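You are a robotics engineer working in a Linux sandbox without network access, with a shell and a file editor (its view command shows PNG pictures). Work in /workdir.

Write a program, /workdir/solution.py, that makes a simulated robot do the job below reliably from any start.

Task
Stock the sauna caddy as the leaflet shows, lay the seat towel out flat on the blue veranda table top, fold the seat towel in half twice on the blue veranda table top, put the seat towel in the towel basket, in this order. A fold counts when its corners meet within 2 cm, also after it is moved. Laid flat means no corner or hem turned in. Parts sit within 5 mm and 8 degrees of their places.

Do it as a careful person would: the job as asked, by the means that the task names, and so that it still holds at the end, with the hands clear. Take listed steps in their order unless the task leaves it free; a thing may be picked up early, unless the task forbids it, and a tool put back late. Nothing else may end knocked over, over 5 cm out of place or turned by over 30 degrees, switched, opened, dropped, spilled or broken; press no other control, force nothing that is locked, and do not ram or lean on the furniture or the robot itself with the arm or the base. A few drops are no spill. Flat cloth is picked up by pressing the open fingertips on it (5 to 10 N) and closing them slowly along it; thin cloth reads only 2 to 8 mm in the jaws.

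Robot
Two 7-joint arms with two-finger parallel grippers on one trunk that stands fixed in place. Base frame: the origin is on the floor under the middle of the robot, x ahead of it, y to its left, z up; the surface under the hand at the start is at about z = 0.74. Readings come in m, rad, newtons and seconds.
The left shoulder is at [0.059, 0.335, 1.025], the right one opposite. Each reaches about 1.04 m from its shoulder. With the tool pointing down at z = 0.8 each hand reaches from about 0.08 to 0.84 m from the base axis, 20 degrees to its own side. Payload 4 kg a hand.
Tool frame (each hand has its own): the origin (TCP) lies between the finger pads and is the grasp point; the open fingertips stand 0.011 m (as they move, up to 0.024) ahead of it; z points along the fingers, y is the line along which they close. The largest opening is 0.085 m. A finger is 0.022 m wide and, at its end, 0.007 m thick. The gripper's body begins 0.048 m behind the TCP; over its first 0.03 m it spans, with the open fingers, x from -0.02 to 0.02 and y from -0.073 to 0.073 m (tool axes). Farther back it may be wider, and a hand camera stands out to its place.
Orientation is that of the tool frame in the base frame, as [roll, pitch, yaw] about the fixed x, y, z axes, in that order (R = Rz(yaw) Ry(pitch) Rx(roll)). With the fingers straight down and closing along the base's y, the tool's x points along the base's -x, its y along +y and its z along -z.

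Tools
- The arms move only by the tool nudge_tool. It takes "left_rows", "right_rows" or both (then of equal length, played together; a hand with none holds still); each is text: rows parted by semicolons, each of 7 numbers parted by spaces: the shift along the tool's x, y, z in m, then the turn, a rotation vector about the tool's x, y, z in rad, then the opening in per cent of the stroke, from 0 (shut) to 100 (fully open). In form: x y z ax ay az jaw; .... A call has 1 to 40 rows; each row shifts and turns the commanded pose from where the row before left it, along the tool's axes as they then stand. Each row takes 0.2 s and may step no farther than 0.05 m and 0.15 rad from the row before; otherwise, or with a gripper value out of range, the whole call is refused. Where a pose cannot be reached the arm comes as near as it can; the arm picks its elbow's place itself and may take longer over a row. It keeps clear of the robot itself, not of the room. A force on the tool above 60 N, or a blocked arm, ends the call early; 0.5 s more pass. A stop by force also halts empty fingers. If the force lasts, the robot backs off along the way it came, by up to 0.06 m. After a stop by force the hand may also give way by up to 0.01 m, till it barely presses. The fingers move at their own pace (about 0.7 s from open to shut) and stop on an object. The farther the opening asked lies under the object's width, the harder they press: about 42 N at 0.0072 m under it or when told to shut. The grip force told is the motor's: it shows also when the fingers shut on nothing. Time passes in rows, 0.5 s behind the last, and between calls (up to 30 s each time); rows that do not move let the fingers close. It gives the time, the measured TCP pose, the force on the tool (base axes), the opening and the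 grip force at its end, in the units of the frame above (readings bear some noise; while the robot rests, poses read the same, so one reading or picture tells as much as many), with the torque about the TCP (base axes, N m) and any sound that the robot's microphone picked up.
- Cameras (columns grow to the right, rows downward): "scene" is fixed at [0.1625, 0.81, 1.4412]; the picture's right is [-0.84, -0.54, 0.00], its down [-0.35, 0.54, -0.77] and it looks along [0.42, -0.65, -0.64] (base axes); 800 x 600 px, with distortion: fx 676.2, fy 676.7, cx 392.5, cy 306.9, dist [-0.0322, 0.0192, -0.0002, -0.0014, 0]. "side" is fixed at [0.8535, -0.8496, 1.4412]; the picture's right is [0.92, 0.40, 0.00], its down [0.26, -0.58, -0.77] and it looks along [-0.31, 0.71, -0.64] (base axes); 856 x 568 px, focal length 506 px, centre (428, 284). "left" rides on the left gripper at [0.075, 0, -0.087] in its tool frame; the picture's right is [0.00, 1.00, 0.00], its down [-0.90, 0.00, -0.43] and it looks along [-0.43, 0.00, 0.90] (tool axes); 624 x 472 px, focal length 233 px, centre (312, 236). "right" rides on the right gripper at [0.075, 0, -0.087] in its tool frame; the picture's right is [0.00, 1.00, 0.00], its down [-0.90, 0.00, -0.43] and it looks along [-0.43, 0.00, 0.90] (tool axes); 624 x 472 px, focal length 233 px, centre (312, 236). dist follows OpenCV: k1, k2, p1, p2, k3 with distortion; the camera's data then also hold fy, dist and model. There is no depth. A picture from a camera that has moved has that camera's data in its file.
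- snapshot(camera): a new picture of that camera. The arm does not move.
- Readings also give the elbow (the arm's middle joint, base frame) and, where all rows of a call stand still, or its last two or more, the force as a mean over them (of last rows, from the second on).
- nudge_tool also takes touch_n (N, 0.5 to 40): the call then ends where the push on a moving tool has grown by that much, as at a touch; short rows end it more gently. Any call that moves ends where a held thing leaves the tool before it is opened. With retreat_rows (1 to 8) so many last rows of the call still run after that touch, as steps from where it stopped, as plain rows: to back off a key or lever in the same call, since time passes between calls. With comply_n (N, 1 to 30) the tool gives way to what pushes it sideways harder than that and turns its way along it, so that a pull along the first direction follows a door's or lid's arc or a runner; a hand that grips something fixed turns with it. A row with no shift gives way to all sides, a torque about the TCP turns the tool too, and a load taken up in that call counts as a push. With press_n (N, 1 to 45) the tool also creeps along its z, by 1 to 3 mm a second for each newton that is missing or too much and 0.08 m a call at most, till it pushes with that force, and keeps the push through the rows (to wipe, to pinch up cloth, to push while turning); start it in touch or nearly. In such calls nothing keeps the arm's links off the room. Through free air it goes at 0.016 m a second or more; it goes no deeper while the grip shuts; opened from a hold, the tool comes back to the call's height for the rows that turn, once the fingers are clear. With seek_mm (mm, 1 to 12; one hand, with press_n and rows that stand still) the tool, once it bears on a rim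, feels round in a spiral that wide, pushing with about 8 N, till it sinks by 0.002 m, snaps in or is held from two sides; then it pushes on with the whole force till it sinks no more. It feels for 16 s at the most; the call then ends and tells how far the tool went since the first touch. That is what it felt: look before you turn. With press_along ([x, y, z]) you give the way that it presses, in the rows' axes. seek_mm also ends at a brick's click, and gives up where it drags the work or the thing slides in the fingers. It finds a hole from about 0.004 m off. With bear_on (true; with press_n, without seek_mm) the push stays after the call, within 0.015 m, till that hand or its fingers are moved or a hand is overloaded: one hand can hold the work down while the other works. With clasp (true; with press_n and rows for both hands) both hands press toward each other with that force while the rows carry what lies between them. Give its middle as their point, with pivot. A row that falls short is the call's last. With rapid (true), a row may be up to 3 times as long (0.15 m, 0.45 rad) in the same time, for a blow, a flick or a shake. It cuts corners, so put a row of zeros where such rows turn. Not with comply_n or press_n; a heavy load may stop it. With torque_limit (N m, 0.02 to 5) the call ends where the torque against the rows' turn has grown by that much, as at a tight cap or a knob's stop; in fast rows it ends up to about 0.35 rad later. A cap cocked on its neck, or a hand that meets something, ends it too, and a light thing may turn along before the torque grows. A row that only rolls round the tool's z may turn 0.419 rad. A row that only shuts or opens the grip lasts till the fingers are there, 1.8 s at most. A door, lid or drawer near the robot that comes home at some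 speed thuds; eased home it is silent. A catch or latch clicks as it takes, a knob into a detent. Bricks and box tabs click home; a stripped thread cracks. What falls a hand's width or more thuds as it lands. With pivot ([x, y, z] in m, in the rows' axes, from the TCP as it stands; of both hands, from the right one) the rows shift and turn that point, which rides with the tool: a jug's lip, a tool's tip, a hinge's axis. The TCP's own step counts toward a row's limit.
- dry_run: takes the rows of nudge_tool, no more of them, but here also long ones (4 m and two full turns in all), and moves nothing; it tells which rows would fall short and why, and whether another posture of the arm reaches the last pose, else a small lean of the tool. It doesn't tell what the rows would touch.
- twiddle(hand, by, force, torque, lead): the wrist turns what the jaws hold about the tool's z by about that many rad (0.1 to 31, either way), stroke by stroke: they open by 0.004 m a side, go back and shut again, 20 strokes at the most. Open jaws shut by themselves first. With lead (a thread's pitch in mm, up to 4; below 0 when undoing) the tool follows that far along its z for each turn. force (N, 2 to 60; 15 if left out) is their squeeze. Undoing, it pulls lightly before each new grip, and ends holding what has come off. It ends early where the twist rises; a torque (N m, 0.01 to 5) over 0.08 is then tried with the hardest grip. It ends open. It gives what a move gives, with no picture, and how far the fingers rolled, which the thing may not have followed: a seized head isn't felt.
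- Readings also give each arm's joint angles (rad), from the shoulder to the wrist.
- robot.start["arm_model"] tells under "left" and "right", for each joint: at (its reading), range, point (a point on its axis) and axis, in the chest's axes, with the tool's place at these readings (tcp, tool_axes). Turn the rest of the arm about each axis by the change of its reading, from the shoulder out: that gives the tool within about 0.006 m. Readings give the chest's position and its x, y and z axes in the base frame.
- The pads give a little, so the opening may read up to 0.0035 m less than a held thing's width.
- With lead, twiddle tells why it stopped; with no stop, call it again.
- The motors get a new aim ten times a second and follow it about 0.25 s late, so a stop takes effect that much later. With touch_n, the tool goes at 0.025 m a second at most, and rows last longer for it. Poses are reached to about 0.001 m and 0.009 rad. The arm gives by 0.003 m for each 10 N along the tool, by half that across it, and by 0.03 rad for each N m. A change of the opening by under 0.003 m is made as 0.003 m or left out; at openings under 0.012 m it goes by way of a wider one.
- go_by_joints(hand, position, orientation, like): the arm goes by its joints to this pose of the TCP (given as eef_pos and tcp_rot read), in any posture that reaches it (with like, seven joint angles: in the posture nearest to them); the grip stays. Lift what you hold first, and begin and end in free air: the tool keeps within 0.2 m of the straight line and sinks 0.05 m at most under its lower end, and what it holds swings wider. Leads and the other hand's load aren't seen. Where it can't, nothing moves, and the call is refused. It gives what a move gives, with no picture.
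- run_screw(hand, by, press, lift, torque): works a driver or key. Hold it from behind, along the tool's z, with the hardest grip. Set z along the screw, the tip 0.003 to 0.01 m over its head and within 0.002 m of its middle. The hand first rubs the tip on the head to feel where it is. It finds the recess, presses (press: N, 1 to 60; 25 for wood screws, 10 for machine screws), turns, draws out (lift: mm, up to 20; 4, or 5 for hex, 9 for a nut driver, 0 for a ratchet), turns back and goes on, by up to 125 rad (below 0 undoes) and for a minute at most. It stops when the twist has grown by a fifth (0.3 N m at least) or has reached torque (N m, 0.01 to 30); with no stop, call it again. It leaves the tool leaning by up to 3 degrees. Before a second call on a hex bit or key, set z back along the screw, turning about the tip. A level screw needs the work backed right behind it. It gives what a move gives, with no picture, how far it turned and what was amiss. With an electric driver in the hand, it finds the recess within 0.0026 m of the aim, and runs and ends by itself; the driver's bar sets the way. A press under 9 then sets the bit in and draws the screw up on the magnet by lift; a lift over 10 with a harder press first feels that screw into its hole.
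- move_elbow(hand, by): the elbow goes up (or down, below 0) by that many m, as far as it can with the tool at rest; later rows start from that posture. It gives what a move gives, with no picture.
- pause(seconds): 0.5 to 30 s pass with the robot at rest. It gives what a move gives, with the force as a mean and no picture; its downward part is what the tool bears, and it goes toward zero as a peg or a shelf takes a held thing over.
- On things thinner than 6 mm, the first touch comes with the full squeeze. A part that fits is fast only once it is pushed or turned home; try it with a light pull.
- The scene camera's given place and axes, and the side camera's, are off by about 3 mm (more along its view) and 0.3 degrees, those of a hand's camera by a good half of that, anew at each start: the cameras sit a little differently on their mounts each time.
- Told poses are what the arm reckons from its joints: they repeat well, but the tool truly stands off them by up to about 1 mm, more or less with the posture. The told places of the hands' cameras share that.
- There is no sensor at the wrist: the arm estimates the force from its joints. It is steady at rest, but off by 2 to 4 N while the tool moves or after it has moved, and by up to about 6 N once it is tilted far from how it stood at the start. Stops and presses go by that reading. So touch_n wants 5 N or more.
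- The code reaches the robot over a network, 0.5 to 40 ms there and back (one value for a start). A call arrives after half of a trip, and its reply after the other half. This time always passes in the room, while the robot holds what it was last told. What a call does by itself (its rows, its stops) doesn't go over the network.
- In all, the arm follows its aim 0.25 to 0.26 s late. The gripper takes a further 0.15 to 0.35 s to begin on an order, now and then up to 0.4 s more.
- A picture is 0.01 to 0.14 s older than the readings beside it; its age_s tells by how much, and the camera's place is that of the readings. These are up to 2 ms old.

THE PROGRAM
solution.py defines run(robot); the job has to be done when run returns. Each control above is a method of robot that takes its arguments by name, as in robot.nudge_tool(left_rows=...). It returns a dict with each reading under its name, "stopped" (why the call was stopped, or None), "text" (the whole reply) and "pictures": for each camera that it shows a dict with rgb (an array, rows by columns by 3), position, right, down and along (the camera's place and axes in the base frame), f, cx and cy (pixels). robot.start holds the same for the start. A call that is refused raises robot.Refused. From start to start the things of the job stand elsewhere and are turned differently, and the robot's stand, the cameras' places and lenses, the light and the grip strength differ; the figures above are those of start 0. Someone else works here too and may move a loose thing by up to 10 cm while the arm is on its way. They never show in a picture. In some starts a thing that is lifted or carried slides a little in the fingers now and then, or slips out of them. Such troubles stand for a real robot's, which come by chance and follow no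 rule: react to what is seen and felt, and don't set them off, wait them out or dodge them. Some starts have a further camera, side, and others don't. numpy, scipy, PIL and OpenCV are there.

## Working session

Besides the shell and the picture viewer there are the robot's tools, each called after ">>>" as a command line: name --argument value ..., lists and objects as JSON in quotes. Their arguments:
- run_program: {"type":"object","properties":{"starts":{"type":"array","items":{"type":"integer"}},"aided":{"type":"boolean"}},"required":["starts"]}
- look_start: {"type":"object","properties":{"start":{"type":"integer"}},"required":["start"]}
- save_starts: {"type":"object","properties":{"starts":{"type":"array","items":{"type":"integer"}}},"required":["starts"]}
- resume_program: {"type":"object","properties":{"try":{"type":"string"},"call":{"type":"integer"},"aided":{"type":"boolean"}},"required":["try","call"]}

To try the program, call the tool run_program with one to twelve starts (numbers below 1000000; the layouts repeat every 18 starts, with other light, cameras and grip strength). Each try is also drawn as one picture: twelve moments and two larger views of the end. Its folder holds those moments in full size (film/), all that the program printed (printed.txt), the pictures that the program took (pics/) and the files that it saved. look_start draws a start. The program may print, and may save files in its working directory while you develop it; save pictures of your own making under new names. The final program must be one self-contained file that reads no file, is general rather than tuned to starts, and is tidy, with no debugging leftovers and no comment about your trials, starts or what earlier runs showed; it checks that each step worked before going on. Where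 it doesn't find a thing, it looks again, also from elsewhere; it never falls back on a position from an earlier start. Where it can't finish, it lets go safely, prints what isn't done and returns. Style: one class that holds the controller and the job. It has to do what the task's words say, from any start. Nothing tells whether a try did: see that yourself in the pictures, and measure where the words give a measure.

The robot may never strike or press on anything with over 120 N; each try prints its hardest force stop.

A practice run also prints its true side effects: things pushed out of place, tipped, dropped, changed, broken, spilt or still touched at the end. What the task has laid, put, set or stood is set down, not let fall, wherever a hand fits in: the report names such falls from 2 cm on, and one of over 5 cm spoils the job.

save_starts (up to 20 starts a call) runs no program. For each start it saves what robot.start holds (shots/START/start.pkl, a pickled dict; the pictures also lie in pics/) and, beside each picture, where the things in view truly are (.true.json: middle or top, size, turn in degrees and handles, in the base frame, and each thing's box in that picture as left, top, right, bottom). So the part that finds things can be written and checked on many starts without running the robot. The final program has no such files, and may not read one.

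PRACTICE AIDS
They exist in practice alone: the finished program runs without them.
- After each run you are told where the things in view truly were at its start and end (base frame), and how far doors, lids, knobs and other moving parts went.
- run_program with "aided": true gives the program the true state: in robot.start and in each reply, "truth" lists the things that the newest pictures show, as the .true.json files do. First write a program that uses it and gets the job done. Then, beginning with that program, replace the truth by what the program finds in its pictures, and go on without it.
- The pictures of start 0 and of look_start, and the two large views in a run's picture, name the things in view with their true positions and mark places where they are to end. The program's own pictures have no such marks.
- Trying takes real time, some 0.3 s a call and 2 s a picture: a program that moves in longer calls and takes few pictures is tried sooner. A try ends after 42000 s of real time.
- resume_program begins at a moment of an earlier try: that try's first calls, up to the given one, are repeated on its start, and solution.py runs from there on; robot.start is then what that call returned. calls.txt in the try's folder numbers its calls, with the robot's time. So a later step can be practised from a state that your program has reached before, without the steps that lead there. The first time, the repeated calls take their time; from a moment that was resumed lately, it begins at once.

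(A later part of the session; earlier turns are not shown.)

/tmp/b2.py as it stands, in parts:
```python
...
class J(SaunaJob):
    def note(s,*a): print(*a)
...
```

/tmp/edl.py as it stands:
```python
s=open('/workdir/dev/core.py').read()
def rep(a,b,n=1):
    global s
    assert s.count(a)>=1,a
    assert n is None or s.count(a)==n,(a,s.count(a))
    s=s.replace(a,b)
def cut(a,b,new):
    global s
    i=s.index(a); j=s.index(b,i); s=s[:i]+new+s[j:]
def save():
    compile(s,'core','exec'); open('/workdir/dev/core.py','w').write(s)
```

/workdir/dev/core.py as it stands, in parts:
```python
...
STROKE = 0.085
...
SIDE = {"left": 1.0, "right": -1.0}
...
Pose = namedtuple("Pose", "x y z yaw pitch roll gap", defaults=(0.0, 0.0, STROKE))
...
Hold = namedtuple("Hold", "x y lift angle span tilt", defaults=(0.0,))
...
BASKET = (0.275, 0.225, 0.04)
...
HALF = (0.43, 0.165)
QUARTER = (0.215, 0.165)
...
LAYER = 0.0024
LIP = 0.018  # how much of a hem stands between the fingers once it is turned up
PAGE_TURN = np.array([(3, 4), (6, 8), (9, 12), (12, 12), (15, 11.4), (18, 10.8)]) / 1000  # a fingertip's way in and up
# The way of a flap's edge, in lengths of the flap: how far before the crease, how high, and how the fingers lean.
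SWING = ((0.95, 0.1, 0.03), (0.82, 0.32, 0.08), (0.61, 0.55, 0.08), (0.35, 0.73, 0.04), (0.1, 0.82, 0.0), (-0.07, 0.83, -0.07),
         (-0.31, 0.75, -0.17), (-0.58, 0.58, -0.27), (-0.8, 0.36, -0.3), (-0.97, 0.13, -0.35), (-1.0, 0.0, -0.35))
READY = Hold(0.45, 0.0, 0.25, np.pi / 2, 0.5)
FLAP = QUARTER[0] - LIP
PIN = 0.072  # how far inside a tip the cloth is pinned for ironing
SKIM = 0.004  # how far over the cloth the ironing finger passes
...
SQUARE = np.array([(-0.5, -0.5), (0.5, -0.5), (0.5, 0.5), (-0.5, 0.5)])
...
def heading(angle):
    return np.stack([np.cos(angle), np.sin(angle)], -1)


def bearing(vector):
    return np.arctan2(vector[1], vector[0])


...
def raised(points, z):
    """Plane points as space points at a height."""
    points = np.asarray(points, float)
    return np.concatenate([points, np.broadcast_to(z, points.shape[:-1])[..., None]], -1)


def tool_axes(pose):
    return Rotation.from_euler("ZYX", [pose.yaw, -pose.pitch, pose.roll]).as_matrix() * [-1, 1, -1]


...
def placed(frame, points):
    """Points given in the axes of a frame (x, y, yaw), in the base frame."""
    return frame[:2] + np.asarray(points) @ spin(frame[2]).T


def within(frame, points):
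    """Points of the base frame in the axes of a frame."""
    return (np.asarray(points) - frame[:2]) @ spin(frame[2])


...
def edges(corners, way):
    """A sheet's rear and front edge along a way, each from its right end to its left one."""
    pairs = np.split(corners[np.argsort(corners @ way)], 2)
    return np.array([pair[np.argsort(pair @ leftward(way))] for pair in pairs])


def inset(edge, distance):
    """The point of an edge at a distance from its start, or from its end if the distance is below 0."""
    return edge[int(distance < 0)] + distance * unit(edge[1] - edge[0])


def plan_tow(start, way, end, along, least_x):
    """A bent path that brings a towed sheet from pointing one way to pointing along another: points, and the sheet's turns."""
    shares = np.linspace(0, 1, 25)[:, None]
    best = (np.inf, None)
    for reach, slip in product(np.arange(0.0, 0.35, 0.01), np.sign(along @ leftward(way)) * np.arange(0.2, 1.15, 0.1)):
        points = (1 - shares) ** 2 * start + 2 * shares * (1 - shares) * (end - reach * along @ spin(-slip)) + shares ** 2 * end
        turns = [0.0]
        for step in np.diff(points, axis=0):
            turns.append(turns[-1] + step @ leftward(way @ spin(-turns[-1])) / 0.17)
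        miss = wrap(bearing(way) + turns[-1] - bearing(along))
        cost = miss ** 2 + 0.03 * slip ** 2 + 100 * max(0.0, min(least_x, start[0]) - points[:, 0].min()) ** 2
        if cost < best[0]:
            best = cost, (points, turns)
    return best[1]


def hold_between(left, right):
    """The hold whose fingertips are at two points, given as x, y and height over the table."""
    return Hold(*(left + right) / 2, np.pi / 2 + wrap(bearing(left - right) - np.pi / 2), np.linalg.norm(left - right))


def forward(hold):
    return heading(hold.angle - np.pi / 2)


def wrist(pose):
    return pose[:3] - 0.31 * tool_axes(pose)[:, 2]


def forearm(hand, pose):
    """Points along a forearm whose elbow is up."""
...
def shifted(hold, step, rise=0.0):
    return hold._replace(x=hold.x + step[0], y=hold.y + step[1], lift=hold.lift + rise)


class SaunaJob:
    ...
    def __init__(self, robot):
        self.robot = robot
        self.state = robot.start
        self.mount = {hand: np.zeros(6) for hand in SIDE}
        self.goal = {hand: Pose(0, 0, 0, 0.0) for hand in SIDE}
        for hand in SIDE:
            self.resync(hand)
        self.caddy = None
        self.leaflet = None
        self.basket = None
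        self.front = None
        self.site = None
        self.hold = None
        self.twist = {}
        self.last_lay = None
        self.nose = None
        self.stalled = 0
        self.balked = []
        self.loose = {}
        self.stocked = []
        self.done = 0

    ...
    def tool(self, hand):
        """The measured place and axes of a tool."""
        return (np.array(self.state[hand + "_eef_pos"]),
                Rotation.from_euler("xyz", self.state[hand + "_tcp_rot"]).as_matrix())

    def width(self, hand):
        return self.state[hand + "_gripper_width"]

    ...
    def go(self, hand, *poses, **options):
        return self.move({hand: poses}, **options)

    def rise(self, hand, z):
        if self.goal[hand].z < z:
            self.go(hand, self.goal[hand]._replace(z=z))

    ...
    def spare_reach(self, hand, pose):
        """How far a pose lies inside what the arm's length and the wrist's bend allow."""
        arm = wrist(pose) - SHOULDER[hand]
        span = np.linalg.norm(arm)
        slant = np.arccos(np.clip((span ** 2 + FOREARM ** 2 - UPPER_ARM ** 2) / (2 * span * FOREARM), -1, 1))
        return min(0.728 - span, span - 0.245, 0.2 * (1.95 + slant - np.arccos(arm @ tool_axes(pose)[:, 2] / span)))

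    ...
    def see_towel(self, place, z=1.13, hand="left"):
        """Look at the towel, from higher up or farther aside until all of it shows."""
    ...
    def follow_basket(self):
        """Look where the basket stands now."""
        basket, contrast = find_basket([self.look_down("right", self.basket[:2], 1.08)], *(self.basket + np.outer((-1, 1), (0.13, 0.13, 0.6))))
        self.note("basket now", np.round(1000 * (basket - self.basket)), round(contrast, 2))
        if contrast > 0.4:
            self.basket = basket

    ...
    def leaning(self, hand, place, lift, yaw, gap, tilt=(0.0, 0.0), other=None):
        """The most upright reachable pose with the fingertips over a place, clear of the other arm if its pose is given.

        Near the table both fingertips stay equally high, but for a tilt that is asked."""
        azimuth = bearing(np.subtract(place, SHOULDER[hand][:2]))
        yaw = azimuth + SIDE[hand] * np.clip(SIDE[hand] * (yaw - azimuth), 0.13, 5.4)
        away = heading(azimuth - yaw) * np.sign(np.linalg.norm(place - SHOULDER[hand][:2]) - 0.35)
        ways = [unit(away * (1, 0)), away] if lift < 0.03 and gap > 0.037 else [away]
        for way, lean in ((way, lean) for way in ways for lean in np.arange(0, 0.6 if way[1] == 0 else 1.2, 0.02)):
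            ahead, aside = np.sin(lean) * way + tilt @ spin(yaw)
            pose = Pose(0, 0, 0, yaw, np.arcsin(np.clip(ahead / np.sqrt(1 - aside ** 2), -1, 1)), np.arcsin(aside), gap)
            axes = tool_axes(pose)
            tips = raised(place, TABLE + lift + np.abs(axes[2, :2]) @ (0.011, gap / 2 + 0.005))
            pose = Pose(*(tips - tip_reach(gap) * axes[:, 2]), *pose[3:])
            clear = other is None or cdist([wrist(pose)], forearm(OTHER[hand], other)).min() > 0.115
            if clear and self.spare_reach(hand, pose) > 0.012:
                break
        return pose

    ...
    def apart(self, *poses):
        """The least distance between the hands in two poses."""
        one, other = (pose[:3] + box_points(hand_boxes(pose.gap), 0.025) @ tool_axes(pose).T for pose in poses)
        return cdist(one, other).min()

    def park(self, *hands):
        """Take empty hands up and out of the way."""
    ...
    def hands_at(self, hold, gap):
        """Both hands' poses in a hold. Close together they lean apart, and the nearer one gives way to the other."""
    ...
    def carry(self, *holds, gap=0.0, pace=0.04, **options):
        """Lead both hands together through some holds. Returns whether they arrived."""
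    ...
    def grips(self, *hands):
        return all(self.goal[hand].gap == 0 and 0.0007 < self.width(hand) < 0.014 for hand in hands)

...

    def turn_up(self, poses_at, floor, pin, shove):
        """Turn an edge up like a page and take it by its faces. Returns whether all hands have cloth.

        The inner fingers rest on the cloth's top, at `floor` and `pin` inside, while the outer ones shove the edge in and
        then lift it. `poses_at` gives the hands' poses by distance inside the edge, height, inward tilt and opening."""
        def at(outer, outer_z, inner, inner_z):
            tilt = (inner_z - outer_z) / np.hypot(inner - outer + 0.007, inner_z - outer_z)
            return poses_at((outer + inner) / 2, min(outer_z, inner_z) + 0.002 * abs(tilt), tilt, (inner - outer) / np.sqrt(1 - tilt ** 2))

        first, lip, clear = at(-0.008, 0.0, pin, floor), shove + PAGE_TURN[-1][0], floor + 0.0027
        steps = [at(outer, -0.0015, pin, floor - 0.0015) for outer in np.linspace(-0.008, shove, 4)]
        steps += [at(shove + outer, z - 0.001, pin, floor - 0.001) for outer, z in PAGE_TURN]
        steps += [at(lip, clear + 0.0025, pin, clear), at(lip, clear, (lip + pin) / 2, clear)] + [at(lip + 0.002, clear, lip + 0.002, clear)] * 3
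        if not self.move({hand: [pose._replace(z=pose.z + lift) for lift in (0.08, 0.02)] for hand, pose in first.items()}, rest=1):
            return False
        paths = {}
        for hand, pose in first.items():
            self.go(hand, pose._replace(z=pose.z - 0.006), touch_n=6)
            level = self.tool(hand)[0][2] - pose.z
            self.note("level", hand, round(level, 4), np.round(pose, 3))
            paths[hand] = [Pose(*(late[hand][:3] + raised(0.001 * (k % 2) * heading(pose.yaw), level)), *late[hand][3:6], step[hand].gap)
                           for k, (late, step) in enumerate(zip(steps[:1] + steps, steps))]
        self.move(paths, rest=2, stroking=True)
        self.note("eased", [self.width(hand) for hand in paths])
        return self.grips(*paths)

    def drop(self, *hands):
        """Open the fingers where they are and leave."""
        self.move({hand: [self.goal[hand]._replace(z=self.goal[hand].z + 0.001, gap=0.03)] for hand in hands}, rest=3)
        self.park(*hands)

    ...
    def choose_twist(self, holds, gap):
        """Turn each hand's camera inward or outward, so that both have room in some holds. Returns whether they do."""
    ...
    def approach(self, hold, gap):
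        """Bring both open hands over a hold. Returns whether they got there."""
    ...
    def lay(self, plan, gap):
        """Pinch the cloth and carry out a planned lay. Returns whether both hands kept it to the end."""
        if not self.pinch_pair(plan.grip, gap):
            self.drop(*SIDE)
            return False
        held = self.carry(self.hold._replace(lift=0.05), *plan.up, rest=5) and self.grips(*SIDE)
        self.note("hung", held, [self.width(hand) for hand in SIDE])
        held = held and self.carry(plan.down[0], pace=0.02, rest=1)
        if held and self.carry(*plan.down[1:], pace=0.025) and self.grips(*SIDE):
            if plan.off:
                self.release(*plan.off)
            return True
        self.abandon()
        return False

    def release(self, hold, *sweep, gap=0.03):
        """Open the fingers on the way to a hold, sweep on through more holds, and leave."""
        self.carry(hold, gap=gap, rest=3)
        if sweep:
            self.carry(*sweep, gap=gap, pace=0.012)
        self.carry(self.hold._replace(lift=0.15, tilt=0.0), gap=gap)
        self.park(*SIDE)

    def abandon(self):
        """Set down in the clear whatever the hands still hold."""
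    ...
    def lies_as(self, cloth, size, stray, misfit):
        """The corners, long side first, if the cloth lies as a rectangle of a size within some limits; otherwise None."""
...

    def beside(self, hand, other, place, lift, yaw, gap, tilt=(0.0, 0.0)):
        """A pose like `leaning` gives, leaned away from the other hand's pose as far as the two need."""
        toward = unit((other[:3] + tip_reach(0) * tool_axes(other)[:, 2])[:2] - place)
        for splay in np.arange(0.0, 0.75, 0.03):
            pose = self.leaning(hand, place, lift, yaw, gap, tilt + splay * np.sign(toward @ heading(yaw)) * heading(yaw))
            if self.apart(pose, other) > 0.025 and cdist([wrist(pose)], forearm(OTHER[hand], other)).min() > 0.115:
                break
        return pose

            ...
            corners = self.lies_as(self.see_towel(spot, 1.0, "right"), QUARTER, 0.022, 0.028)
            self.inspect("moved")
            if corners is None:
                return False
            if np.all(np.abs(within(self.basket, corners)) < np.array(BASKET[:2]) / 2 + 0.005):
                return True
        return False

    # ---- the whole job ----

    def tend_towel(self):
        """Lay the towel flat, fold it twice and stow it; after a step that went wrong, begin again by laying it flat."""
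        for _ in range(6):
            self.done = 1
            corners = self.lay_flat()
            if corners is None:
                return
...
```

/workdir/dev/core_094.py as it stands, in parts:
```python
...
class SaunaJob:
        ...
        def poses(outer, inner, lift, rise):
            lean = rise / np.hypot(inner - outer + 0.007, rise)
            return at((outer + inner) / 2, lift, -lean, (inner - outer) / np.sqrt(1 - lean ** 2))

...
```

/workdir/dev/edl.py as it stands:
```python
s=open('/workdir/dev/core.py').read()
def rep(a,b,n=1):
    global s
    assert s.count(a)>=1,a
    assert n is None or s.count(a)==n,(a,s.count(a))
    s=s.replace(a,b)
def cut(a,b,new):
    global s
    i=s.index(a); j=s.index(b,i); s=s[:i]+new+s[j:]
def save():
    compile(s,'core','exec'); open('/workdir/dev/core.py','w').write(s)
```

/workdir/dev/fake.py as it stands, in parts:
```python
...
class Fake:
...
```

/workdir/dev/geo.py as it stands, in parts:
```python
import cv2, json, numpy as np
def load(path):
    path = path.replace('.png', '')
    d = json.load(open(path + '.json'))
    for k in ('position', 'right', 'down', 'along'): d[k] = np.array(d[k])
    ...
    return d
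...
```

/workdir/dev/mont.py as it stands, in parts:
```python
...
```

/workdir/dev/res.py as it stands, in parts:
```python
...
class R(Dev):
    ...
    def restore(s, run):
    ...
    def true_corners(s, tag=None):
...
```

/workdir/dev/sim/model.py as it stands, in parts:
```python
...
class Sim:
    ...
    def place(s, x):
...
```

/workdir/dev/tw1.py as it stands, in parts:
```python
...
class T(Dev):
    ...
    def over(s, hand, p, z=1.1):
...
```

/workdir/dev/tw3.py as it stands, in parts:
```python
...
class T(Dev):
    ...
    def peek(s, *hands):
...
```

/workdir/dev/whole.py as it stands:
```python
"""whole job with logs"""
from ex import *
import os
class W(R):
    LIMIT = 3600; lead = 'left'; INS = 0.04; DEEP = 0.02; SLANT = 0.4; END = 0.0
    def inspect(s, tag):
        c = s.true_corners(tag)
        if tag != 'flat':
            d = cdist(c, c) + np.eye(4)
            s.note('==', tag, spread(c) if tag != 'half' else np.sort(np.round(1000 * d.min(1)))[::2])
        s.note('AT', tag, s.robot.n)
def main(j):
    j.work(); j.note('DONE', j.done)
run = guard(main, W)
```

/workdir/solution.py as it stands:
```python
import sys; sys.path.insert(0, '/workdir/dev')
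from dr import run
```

```bash
cd /workdir/dev; cat > e1.py <<'E'
from edl import *
rep("0.13, 5.4)", "0.13, 5.95)")
rep("if lift < 0.03 and gap > 0.037 else", "if lift < 0.03 and (gap > 0.037 or place[0] < self.front + 0.03) else")
cut("PAGE_TURN =", "# The way of a flap", '''OVERHANG = 0.015  # how far an edge stands out over the table's to be scooped
# How an edge is turned up while the inner fingers pin the cloth: the opening, and how far the fingers lean inward.
SCOOP = ((0.058, 0.12), (0.058, 0.28), (0.052, 0.28), (0.048, 0.28), (0.044, 0.2), (0.044, 0.1), (0.044, 0.0), (0.044, -0.1),
         (0.044, -0.19), (0.040, -0.19), (0.036, -0.15), (0.032, -0.08))
''')
rep("FLAP = QUARTER[0] - LIP\n", "")
cut("    def turn_up(", "    def drop(", "")
cut("def plan_tow(", "def hold_between(", "")
rep('''            if plan.off:
                self.release(*plan.off)
''', '''            self.release(*plan.off)
''')
cut("    def beside(", "    # ---- the whole job", '''    def touch_down(self, poses):
        """Bring the hands down on their poses until they touch. Returns how much higher each one then is, or None."""
        if not self.move({hand: [pose._replace(z=pose.z + 0.025)] for hand, pose in poses.items()}, rest=1):
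            return None
        for hand, pose in poses.items():
            self.go(hand, pose._replace(z=pose.z - 0.008), touch_n=5)
        self.note("levels", [round(self.tool(hand)[0][2] - pose.z, 4) for hand, pose in poses.items()])
        return {hand: self.tool(hand)[0][2] - pose.z for hand, pose in poses.items()}

    def slide(self, steps):
        """Rest the fingertips on the towel and slide it along the table, through the poses of some steps.

        Returns how much higher than those each hand found the cloth, or None."""
        levels = self.touch_down(steps[0])
        if levels and self.move({hand: [step[hand]._replace(z=step[hand].z + levels[hand] - 0.002) for step in steps]
                                 for hand in levels}, pace=0.025, rest=1, stroking=True):
            self.note("slid", [self.state[hand + "_ft_force"] for hand in levels])
            return levels
        return None

    def scoop(self, corners, layers):
        """Pull the towel's near edge out over the table's, turn it up from below and take all its layers by their faces.

        Returns where the corners lie once they have been pulled along, or None if a hand has not got every layer."""
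        near, pin, floor = edges(corners, heading(0.0))[0], self.PIN0, layers * LAYER
        margin = self.INS if layers == 1 else 0.021
        start = hold_between(*raised([inset(near, -margin), inset(near, margin)], 0.0))
        play = max(0.0, 0.5 * (self.front - 0.225)) + (0.06 if layers == 1 else 0.0)
        brink = start._replace(x=self.front - OVERHANG, y=np.clip(start.y, -play, play), angle=np.pi / 2)

        def pinning(edge, gap, tilt, inside=pin, lift=floor):
            hold = shifted(edge, (inside - gap / 2 * np.sqrt(1 - tilt ** 2)) * forward(edge))
            return self.hands_at(hold._replace(lift=lift - max(tilt, 0.0) * (gap + 0.007) + 0.002 * abs(tilt), tilt=tilt), gap)

        wide, narrow = SCOOP[0][0], SCOOP[-1][0]
        self.twist = {hand: SIDE[hand] * np.pi * (layers > 1) - np.pi * (hand == "right") for hand in SIDE}
        pulls = [pinning(Hold(*step), wide, -0.04) for step in np.linspace(start, brink, 6)]
        levels = self.approach(shifted(start, (0.02, 0.0)), wide) and self.slide(pulls)
        if not levels:
            return self.park(*SIDE)
        self.true_corners("pulled")
        self.peek(*SIDE)
        steps = [pinning(brink, *step, lift=floor - 0.001) for step in SCOOP]
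        steps += [pinning(brink, gap, 0.0, pin - narrow + 0.002 + gap, floor + 0.003) for gap in (narrow - 0.004, narrow / 2, 0.0, 0.0, 0.0)]
        self.move({hand: [Pose(*(late[hand][:3] + np.array([0.0, 0.001 * (k % 2), levels[hand]])), *late[hand][3:6], step[hand].gap)
                          for k, (late, step) in enumerate(zip(steps[:1] + steps, steps))] for hand in SIDE}, rest=2, stroking=True)
        self.note("scooped", [self.width(hand) for hand in SIDE], self.state["stopped"])
        self.true_corners("scooped")
        self.peek(*SIDE)
        self.hold = shifted(brink, (pin - narrow + 0.002, 0.0), floor + 0.003)
        if not self.grips(*SIDE):
            return self.drop(*SIDE)
        return placed(np.r_[brink[:2], brink.angle], within(np.r_[start[:2], start.angle], corners))

    def fold(self, corners, layers, size):
        """Bring the near edge over onto the far one. Returns the corners of the folded towel, or None."""
        self.note("STEP fold", layers)
        corners = self.scoop(corners, layers)
        if corners is None:
            return None
        far = hold_between(*raised(edges(corners, heading(0.0))[1, ::-1], 2 * layers * LAYER + 0.002))
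        start, end = np.array(self.hold), np.array(shifted(far, -LIP * forward(far))._replace(span=self.hold.span))
        flap = np.linalg.norm(end[:2] - start[:2]) / 2
        swing = [shifted(Hold(*(start + end + before * (start - end)) / 2), (0.0, 0.0), high * flap)._replace(tilt=tilt)
                 for before, high, tilt in SWING]
        if not (self.carry(*swing[:-2], pace=0.03) and self.carry(*swing[-2:], pace=0.015, rest=1) and self.grips(*SIDE)):
            return self.abandon()
        self.true_corners("down")
        self.peek(*SIDE)
        self.release(*(shifted(self.hold, ahead * forward(far), rise) for ahead, rise in ((0.007, 0.0), (0.03, 0.0), (0.03, 0.03))), gap=0.022)
        cloth = self.see_towel(end[:2] - (flap / 2, 0.0), 1.05)
        self.inspect("half" if layers == 1 else "quarter")
        return self.lies_as(cloth, size, 0.04, 0.04)

    def fold_once(self, corners):
        return self.fold(corners, 1, HALF)

    def fold_again(self, corners):
        """Turn the halved towel so that an end faces the robot, and fold that end over."""
        middle = edges(corners, heading(0.0)).mean(0)
        start = hold_between(*raised([inset(middle, -0.07), inset(middle, 0.07)], 2 * LAYER))
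        turned = start._replace(x=self.front + 0.245, angle=np.pi * self.TURN)
        holds = [Hold(*step) for step in np.linspace(start, turned, 12)] + [turned._replace(y=0.0)]
        self.note("STEP turn", self.choose_twist(holds[::3], STROKE), self.twist)
        if self.approach(start, STROKE):
            self.slide([self.hands_at(hold, STROKE) for hold in holds])
        self.hold = holds[-1]
        self.carry(self.hold._replace(lift=0.1), READY, gap=STROKE)
        self.park(*SIDE)
        corners = self.lies_as(self.see_towel(np.array(holds[-1][:2])), HALF, 0.04, 0.04)
        self.inspect("half")
        return None if corners is None else self.fold(corners, 2, QUARTER)

    def spin_to(self, start, end, turn):
        """Slide the twice folded towel by its middle to a place, turning it on the way. Returns its corners, or None."""
        path = [self.leaning("right", start + share * (end - start), 4 * LAYER, share * turn - max(turn, 0) - 0.3, STROKE)
                for share in np.linspace(0, 1, 8)]
        if self.go("right", path[0]._replace(z=path[0].z + 0.1)):
            self.slide([{"right": pose} for pose in path])
        self.rise("right", 0.88)
        cloth = self.see_towel(end, 1.0, "right")
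        self.inspect("moved")
        return self.lies_as(cloth, QUARTER, 0.04, 0.04)

    def stow(self, corners):
        """Take the folded towel by the end where its corners meet and lay it in the basket. Returns whether it lies there."""
        self.note("STEP stow")
        self.follow_basket()
        corners = self.spin_to(corners.mean(0), np.array([self.front + 0.16, 0.0]), -np.pi - bearing(np.diff(edges(corners, heading(0.0)).mean(1), axis=0)[0]))
        if corners is None or self.scoop(corners, 4) is None:
            return False
        length, grip = QUARTER[0] - LIP, self.hold
        holds = [Hold(*placed(self.basket, (QUARTER[0] / 2 + 0.008 - gone * length, 0.0)), 0.018 + high * length, self.basket[2] + np.pi / 2, grip.span, tilt)
                 for gone, high, tilt in ((0, 1.3, 0), (0, 1.0, 0), (0.15, 0.92, 0), (0.45, 0.73, 0.1), (0.75, 0.44, 0.2), (0.95, 0.13, 0.35), (1.04, 0, 0.35))]
        rises = [shifted(grip, (ahead * length, 0.0), high * length) for ahead, high in ((0.05, 0.15), (0.25, 0.5), (0.6, 0.9), (0.8, 1.3))]
        if not (self.carry(*rises, holds[0], pace=0.025, rest=3) and self.grips(*SIDE)):
            return self.abandon()
        self.true_corners("hung")
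        self.peek(*SIDE)
        if not self.carry(*holds[1:], pace=0.02, rest=1):
            return self.abandon()
        self.true_corners("down")
        self.peek(*SIDE)
        self.release(*(shifted(self.hold, -back * forward(self.hold), rise) for back, rise in ((0.005, 0.0), (0.015, 0.005), (0.015, 0.05))), gap=0.022)
        corners = self.lies_as(self.see_towel(self.basket[:2], 1.0, "right"), QUARTER, 0.022, 0.028)
        self.inspect("stowed")
        return corners is not None and np.all(np.abs(within(self.basket, corners)) < np.array(BASKET[:2]) / 2 + 0.005)

''')
rep("        self.nose = None\n", "")
save()
E
python3 e1.py && sed -i "s/LIMIT = 3600; lead.*/LIMIT = 3600; INS = 0.03; PIN0 = 0.05; TURN = 0/" whole.py && cat > ft.py <<'E'
"""fake run of the folds"""
from fake import *
from whole import W
os.chdir('/tmp')
for run in sys.argv[1:]:
  for turn in (0, 1):
    j=W(Fake()); j.restore(run); j.TURN=turn
    j.true_corners=lambda *a:0; j.peek=lambda *a:0; j.see_towel=lambda *a:None; j.inspect=lambda t:0; j.follow_basket=lambda:0
    f=j.front; y=min(j.site[1],.085)
    shapes=iter([np.array([f+.2325,y])+SQUARE*(.165,.43), np.array([f+.245,0])+SQUARE*HALF, np.array([f+.3075,0])+SQUARE*QUARTER, np.array([f+.16,0])+SQUARE*QUARTER, None])
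    j.lies_as=lambda *a:next(shapes)
    mv=j.move; L=[]
    def move(paths,**k):
        g=dict(j.goal); r=mv(paths,**k)
        for leg in zip(*paths.values()):
            n=dict(g,**dict(zip(paths,leg)))
            for t in (.5,1):
                P=[Pose(*(np.array(g[h])*(1-t)+t*np.array(n[h]))) for h in SIDE]
                L.append((j.apart(*P),min(cdist([wrist(P[0])],forearm('right',P[1])).min(),cdist([wrist(P[1])],forearm('left',P[0])).min()),min(j.spare_reach(h,p) for h,p in zip(SIDE,P)),-max(np.linalg.norm(tool_axes(p)[:2,2]) for p in P)))
            g=n
        return r
    j.move=move; c=j.site+SQUARE*(0.33,0.43); out=[]
    for step in (j.fold_once,j.fold_again,j.stow):
        L.clear(); c=step(c); out+=[np.round(np.min(L,0),3),np.argmin(L,0),len(L)]
    print(run,turn,*out)
E
python3 ft.py 113_start58 113_start54 113_start57 113_start56 113_start55
```

```text
113_start58 0 [ 0.11   0.22   0.009 -0.465] [41 41 50 41] 134 [ 0.029  0.145  0.012 -0.313] [139  55 209 207] 244 [ 0.029  0.173  0.012 -0.655] [ 71  45 155 165] 228
113_start58 1 [ 0.11   0.22   0.009 -0.465] [41 41 50 41] 134 [ 0.029  0.145  0.012 -0.313] [139  55 209 207] 244 [ 0.029  0.173  0.012 -0.655] [ 71  45 155 165] 228
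113_start54 0 [ 0.166  0.37   0.012 -0.317] [ 80  95 119 101] 132 [ 0.029  0.12   0.012 -0.336] [141  51 213 229] 246 [ 0.029  0.17   0.008 -0.793] [ 69  43   1 165] 228
113_start54 1 [ 0.166  0.37   0.012 -0.317] [ 80  95 119 101] 132 [ 0.029  0.12   0.012 -0.336] [141  51 213 229] 246 [ 0.029  0.17   0.008 -0.793] [ 69  43   1 165] 228
113_start57 0 [ 0.097  0.205  0.007 -0.555] [47 43 38 43] 136 [ 0.029  0.145  0.012 -0.313] [141  57 211 209] 246 [ 0.029  0.173  0.013 -0.369] [ 71  45 163 191] 218
113_start57 1 [ 0.097  0.205  0.007 -0.555] [47 43 38 43] 136 [ 0.029  0.145  0.012 -0.313] [141  57 211 209] 246 [ 0.029  0.173  0.013 -0.369] [ 71  45 163 191] 218
113_start56 0 [ 0.092  0.175  0.01  -0.435] [43 43 71 43] 136 [ 0.021  0.17   0.012 -0.369] [141  55 227 219] 246 [ 0.021  0.174  0.011 -0.686] [ 73  73  77 171] 234
113_start56 1 [ 0.092  0.175  0.01  -0.435] [43 43 71 43] 136 [ 0.021  0.17   0.012 -0.369] [141  55 227 219] 246 [ 0.021  0.174  0.011 -0.686] [ 73  73  77 171] 234
113_start55 0 [ 0.13   0.272  0.01  -0.407] [43 43 40 41] 134 [ 0.029  0.134  0.012 -0.304] [141  57 211 141] 246 [ 0.029  0.17   0.012 -0.864] [ 69  43 209 169] 232
113_start55 1 [ 0.13   0.272  0.01  -0.407] [43 43 40 41] 134 [ 0.029  0.134  0.012 -0.304] [141  49 211 141] 246 [ 0.029  0.17   0.012 -0.864] [ 69  43 209 169] 232
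```

```bash
cd /workdir; sed -i 's/from dr import/from j2 import/' solution.py; echo "[dict(FROM='113_start58', DO='once again stow')]" > dev/variants.txt; echo 0 > dev/count.txt
```

```text
(no output)
```

>>> resume_program --try "113_start58" --call 213 --aided true

```text
start 58: the program ran to its end; ended at 395 s after 20 calls; force stops 0; side effects: none; picture: runs/120_start58/film.png
truly, at the start (base frame, m): sauna caddy middle [0.492, 0.472, 0.751], turned 64.0 degrees; brown scent bottle middle [0.674, 0.213, 0.785], turned 88.0 degrees; green scent bottle middle [0.622, 0.141, 0.785], turned -108.0 degrees; grey scent bottle middle [0.534, 0.16, 0.785], turned 113.0 degrees; foot balm pot middle [0.396, 0.123, 0.766], turned 169.0 degrees; round yellow soap middle [0.348, 0.047, 0.758], turned -174.0 degrees; round bath brush middle [0.362, 0.207, 0.773], turned -112.0 degrees; berry cordial can middle [0.523, 0.257, 0.786], turned -95.0 degrees; berry cordial can middle [0.642, 0.049, 0.786], turned -125.0 degrees; seat towel middle [0.446, -0.065, 0.759], its own corners [[0.456, 0.04, 0.741], [0.511, -0.108, 0.741], [0.392, -0.18, 0.742], [0.347, -0.013, 0.756]], 27% lying open; blue veranda table top top [0.62, 0.0, 0.74], turned -90.0 degrees; towel basket top [0.488, -0.379, 0.745], turned -107.0 degrees; towel basket middle [0.488, -0.379, 0.76], turned -107.0 degrees; sauna caddy leaflet middle [0.845, 0.383, 0.873], turned -89.0 degrees
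truly, at the end (base frame, m): sauna caddy middle [0.492, 0.472, 0.751], turned 64.0 degrees; brown scent bottle middle [0.438, 0.459, 0.793], turned 57.0 degrees; green scent bottle middle [0.467, 0.523, 0.793], turned -4.0 degrees; grey scent bottle middle [0.506, 0.426, 0.793], turned 113.0 degrees; foot balm pot middle [0.537, 0.488, 0.774], turned 168.0 degrees; round yellow soap middle [0.576, 0.392, 0.766], turned -174.0 degrees; round bath brush middle [0.606, 0.454, 0.781], turned -112.0 degrees; berry cordial can middle [0.369, 0.492, 0.794], turned -94.0 degrees; berry cordial can middle [0.399, 0.556, 0.794], turned 167.0 degrees; seat towel middle [0.402, 0.081, 0.739], its own corners [[0.252, 0.295, 0.709], [0.252, -0.127, 0.712], [0.566, -0.134, 0.741], [0.561, 0.293, 0.741]], 90% lying open; blue veranda table top top [0.62, 0.0, 0.74], turned -90.0 degrees; towel basket top [0.488, -0.379, 0.745], turned -107.0 degrees; towel basket middle [0.488, -0.379, 0.76], turned -107.0 degrees
```

```bash
cd /workdir; d=$(ls -d runs/*/ | tail -1); echo $d; cut -c1-260 $d/log.txt | tail -n +6
```

```text
runs/120_start58/
[0 v-1 t356 r0] VAR {'FROM': '113_start58', 'DO': 'once again stow'}
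[3 v0 t362 r6] T round open 0.98 top 0.752 [[0.323, 0.295, 0.741], [0.34, -0.134, 0.741], [0.667, -0.125, 0.741], [0.652, 0.298, 0.741]]
[3 v0 t362 r6] sheet [ 2. -4. -1.  2.] stray 6.2 area 1.004
[3 v0 t362 r6] STEP fold 1
[9 v0 t376 r28] levels [np.float64(-0.0009), np.float64(-0.001)]
[10 v0 t378 r40] slid [[3.5, 0.8, 3.7], [1.5, -0.7, 5.3]]
[11 v0 t378 r41] C pulled [[259, 292, -1], [259, -132, -4], [591, -140, 0], [594, 285, 0]] 0.749
[14 v2 t387 r90] scooped [0.0029, 0.0] None
[15 v2 t387 r91] C scooped [[278, 288, 19], [277, -125, 13], [566, -134, 0], [561, 293, 0]] 0.773
[19 v4 t392 r113] HOME right [-0.998, 0.391, -1.555, 1.522, 0.391, 1.609, 2.4]
```

```bash
cd /workdir; python3 dev/rd.py runs/120_start58 2 620 1 2 3 4 && echo ok; ls runs/120_start58/pics | head -20
```

```text
ok
249_scene.json
249_scene.png
252_left.json
252_left.png
261_scene.json
261_scene.png
262_left.json
262_left.png
263_right.json
263_right.png
265_scene.json
265_scene.png
266_left.json
266_left.png
267_right.json
267_right.png
```

View /workdir/v/a.png

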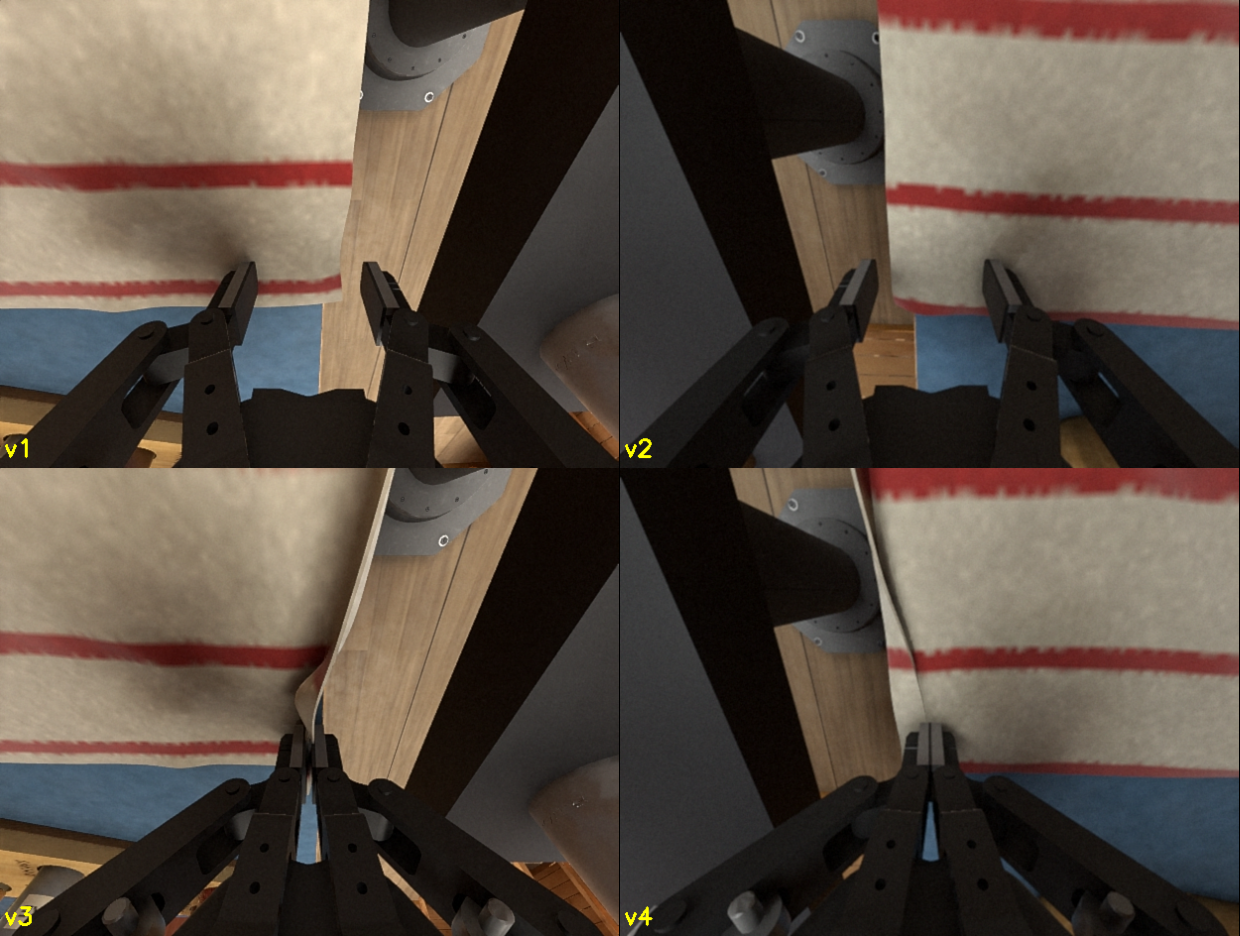

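View /workdir/runs/120_start58/pics/265_scene.png

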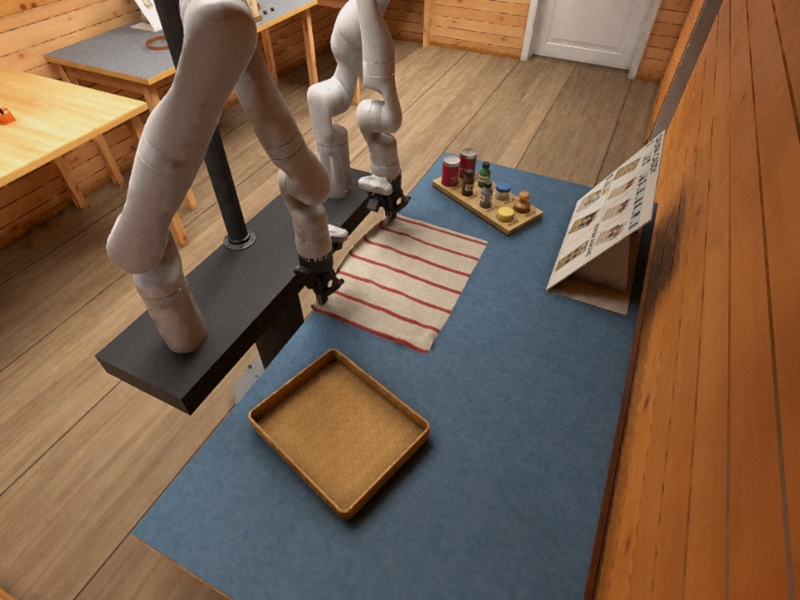

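```bash
cd /workdir; tail -n 12 runs/120_start58/calls.txt | cut -c1-200; cd dev; cat > e1.py <<'E'
from edl import *
rep('''        self.move({hand: [Pose(*(late[hand][:3] + np.array([0.0, 0.001 * (k % 2), levels[hand]])), *late[hand][3:6], step[hand].gap)
                          for k, (late, step) in enumerate(zip(steps[:1] + steps, steps))] for hand in SIDE}, rest=2, stroking=True)
''','''        self.stepwise({hand: [Pose(*(late[hand][:3] + np.array([0.0, 0.001 * (k % 2), levels[hand]])), *late[hand][3:6], step[hand].gap)
                          for k, (late, step) in enumerate(zip(steps[:1] + steps, steps))] for hand in SIDE}, rest=2, stroking=True)
''')
save()
E
python3 e1.py; python3 - <<'E'
s=open('/workdir/dev/whole.py').read()
s=s.replace("    def inspect", '''    STOPS = ()
    def stepwise(s, paths, **k):
        cuts = [0, *s.STOPS, 99]
        for a, b in zip(cuts, cuts[1:]):
            s.move({h: p[a:b] for h, p in paths.items()}, **k)
            if b < 99: s.true_corners('step %d' % b); s.note([(s.width(h), s.state[h + '_ft_force']) for h in paths]); s.peek(*paths)
    def inspect''')
open('/workdir/dev/whole.py','w').write(s)
E
echo "[dict(FROM='113_start58', DO='once', STOPS=(3,6,8,10,13))]" > variants.txt; echo 0 > count.txt
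```

```text
222 376.3 s nudge_tool
223 378.2 s nudge_tool
224 378.3 s snapshot
225 378.3 s snapshot
226 378.4 s snapshot
227 386.6 s nudge_tool
228 386.6 s snapshot
229 386.6 s snapshot
230 386.7 s snapshot
231 388.0 s nudge_tool
232 392.1 s nudge_tool
233 395.4 s go_by_joints
```

>>> resume_program --try "113_start58" --call 213 --aided true

```text
start 58: the program ran to its end; ended at 408 s after 49 calls; force stops 0; side effects: none; picture: runs/121_start58/film.png
truly, at the start (base frame, m): sauna caddy middle [0.492, 0.472, 0.751], turned 64.0 degrees; brown scent bottle middle [0.674, 0.213, 0.785], turned 88.0 degrees; green scent bottle middle [0.622, 0.141, 0.785], turned -108.0 degrees; grey scent bottle middle [0.534, 0.16, 0.785], turned 113.0 degrees; foot balm pot middle [0.396, 0.123, 0.766], turned 169.0 degrees; round yellow soap middle [0.348, 0.047, 0.758], turned -174.0 degrees; round bath brush middle [0.362, 0.207, 0.773], turned -112.0 degrees; berry cordial can middle [0.523, 0.257, 0.786], turned -95.0 degrees; berry cordial can middle [0.642, 0.049, 0.786], turned -125.0 degrees; seat towel middle [0.446, -0.065, 0.759], its own corners [[0.456, 0.04, 0.741], [0.511, -0.108, 0.741], [0.392, -0.18, 0.742], [0.347, -0.013, 0.756]], 27% lying open; blue veranda table top top [0.62, 0.0, 0.74], turned -90.0 degrees; towel basket top [0.488, -0.379, 0.745], turned -107.0 degrees; towel basket middle [0.488, -0.379, 0.76], turned -107.0 degrees; sauna caddy leaflet middle [0.845, 0.383, 0.873], turned -89.0 degrees
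truly, at the end (base frame, m): sauna caddy middle [0.492, 0.472, 0.751], turned 64.0 degrees; brown scent bottle middle [0.438, 0.459, 0.793], turned 57.0 degrees; green scent bottle middle [0.467, 0.523, 0.793], turned -4.0 degrees; grey scent bottle middle [0.506, 0.426, 0.793], turned 113.0 degrees; foot balm pot middle [0.537, 0.488, 0.774], turned 168.0 degrees; round yellow soap middle [0.576, 0.392, 0.766], turned -174.0 degrees; round bath brush middle [0.606, 0.454, 0.781], turned -112.0 degrees; berry cordial can middle [0.369, 0.492, 0.794], turned -94.0 degrees; berry cordial can middle [0.399, 0.556, 0.794], turned 167.0 degrees; seat towel middle [0.511, 0.072, 0.743], its own corners [[0.568, 0.281, 0.75], [0.6, -0.131, 0.761], [0.575, -0.139, 0.741], [0.554, 0.288, 0.741]], 47% lying open; blue veranda table top top [0.62, 0.0, 0.74], turned -90.0 degrees; towel basket top [0.488, -0.379, 0.745], turned -107.0 degrees; towel basket middle [0.488, -0.379, 0.76], turned -107.0 degrees
```

```bash
cd /workdir; d=$(ls -d runs/*/ | tail -1); echo $d; cut -c1-260 $d/log.txt | tail -n +9; python3 dev/rd.py $d 4 400 3 4 5 6 7 8 9 10 11 12 13 14
```

```text
runs/121_start58/
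[3 v0 t362 r6] STEP fold 1
[9 v0 t376 r28] levels [np.float64(-0.0008), np.float64(-0.0009)]
[10 v0 t378 r37] slid [[3.1, 0.3, 4.1], [1.6, -0.1, 4.5]]
[11 v0 t378 r38] C pulled [[259, 291, -1], [261, -132, -4], [593, -140, 0], [594, 286, 0]] 0.749
[15 v2 t382 r61] C step 3 [[257, 292, -3], [256, -131, -7], [588, -140, 0], [591, 285, 0]] 0.749
[15 v2 t382 r61] [(0.0536, [3.0, 3.1, 11.5]), (0.0536, [1.7, -0.3, 8.9])]
[19 v4 t384 r73] C step 6 [[261, 289, -5], [266, -129, 3], [588, -140, 0], [591, 285, 0]] 0.758
[19 v4 t384 r73] [(0.0447, [-1.6, 1.0, 10.2]), (0.0432, [-0.2, -0.5, 9.9])]
[23 v6 t386 r85] C step 8 [[264, 287, -2], [268, -127, 13], [588, -140, 0], [591, 285, 0]] 0.765
[23 v6 t386 r85] [(0.0452, [0.3, -0.5, 8.6]), (0.0432, [1.2, -2.5, 9.7])]
[27 v8 t388 r97] C step 10 [[268, 292, 11], [274, -122, 32], [582, -141, 0], [588, 285, 0]] 0.778
[27 v8 t388 r97] [(0.0395, [1.7, 1.6, 6.4]), (0.0408, [0.9, -0.6, 4.3])]
[31 v10 t390 r108] C step 13 [[274, 290, 17], [284, -120, 27], [581, -140, 0], [584, 285, 0]] 0.78
[31 v10 t390 r108] [(0.0283, [-0.7, 1.1, 6.0]), (0.0273, [-1.6, -0.1, 3.8])]
[34 v12 t392 r120] scooped [0.0023, 0.0023] None
[35 v12 t392 r122] C scooped [[279, 273, 27], [279, -120, 26], [562, -138, 0], [554, 290, 0]] 0.782
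[40 v14 t398 r163] C down [[579, 268, 29], [575, -131, 29], [568, -139, 4], [554, 289, 0]] 0.785
[48 v17 t408 r187] T round open 0.47 top 0.767 [[0.568, 0.281, 0.75], [0.6, -0.131, 0.761], [0.575, -0.139, 0.741], [0.554, 0.288, 0.741]]
[49 v17 t408 r189] C half [[568, 281, 9], [600, -131, 20], [575, -139, 0], [554, 288, 0]] 0.767
[49 v17 t408 r189] == half [18. 33.]
[49 v17 t408 r189] AT half 49
[49 v17 t408 r189] sheet [ 16. -22.  -3.  -4.] stray 27.9 area 0.967
```

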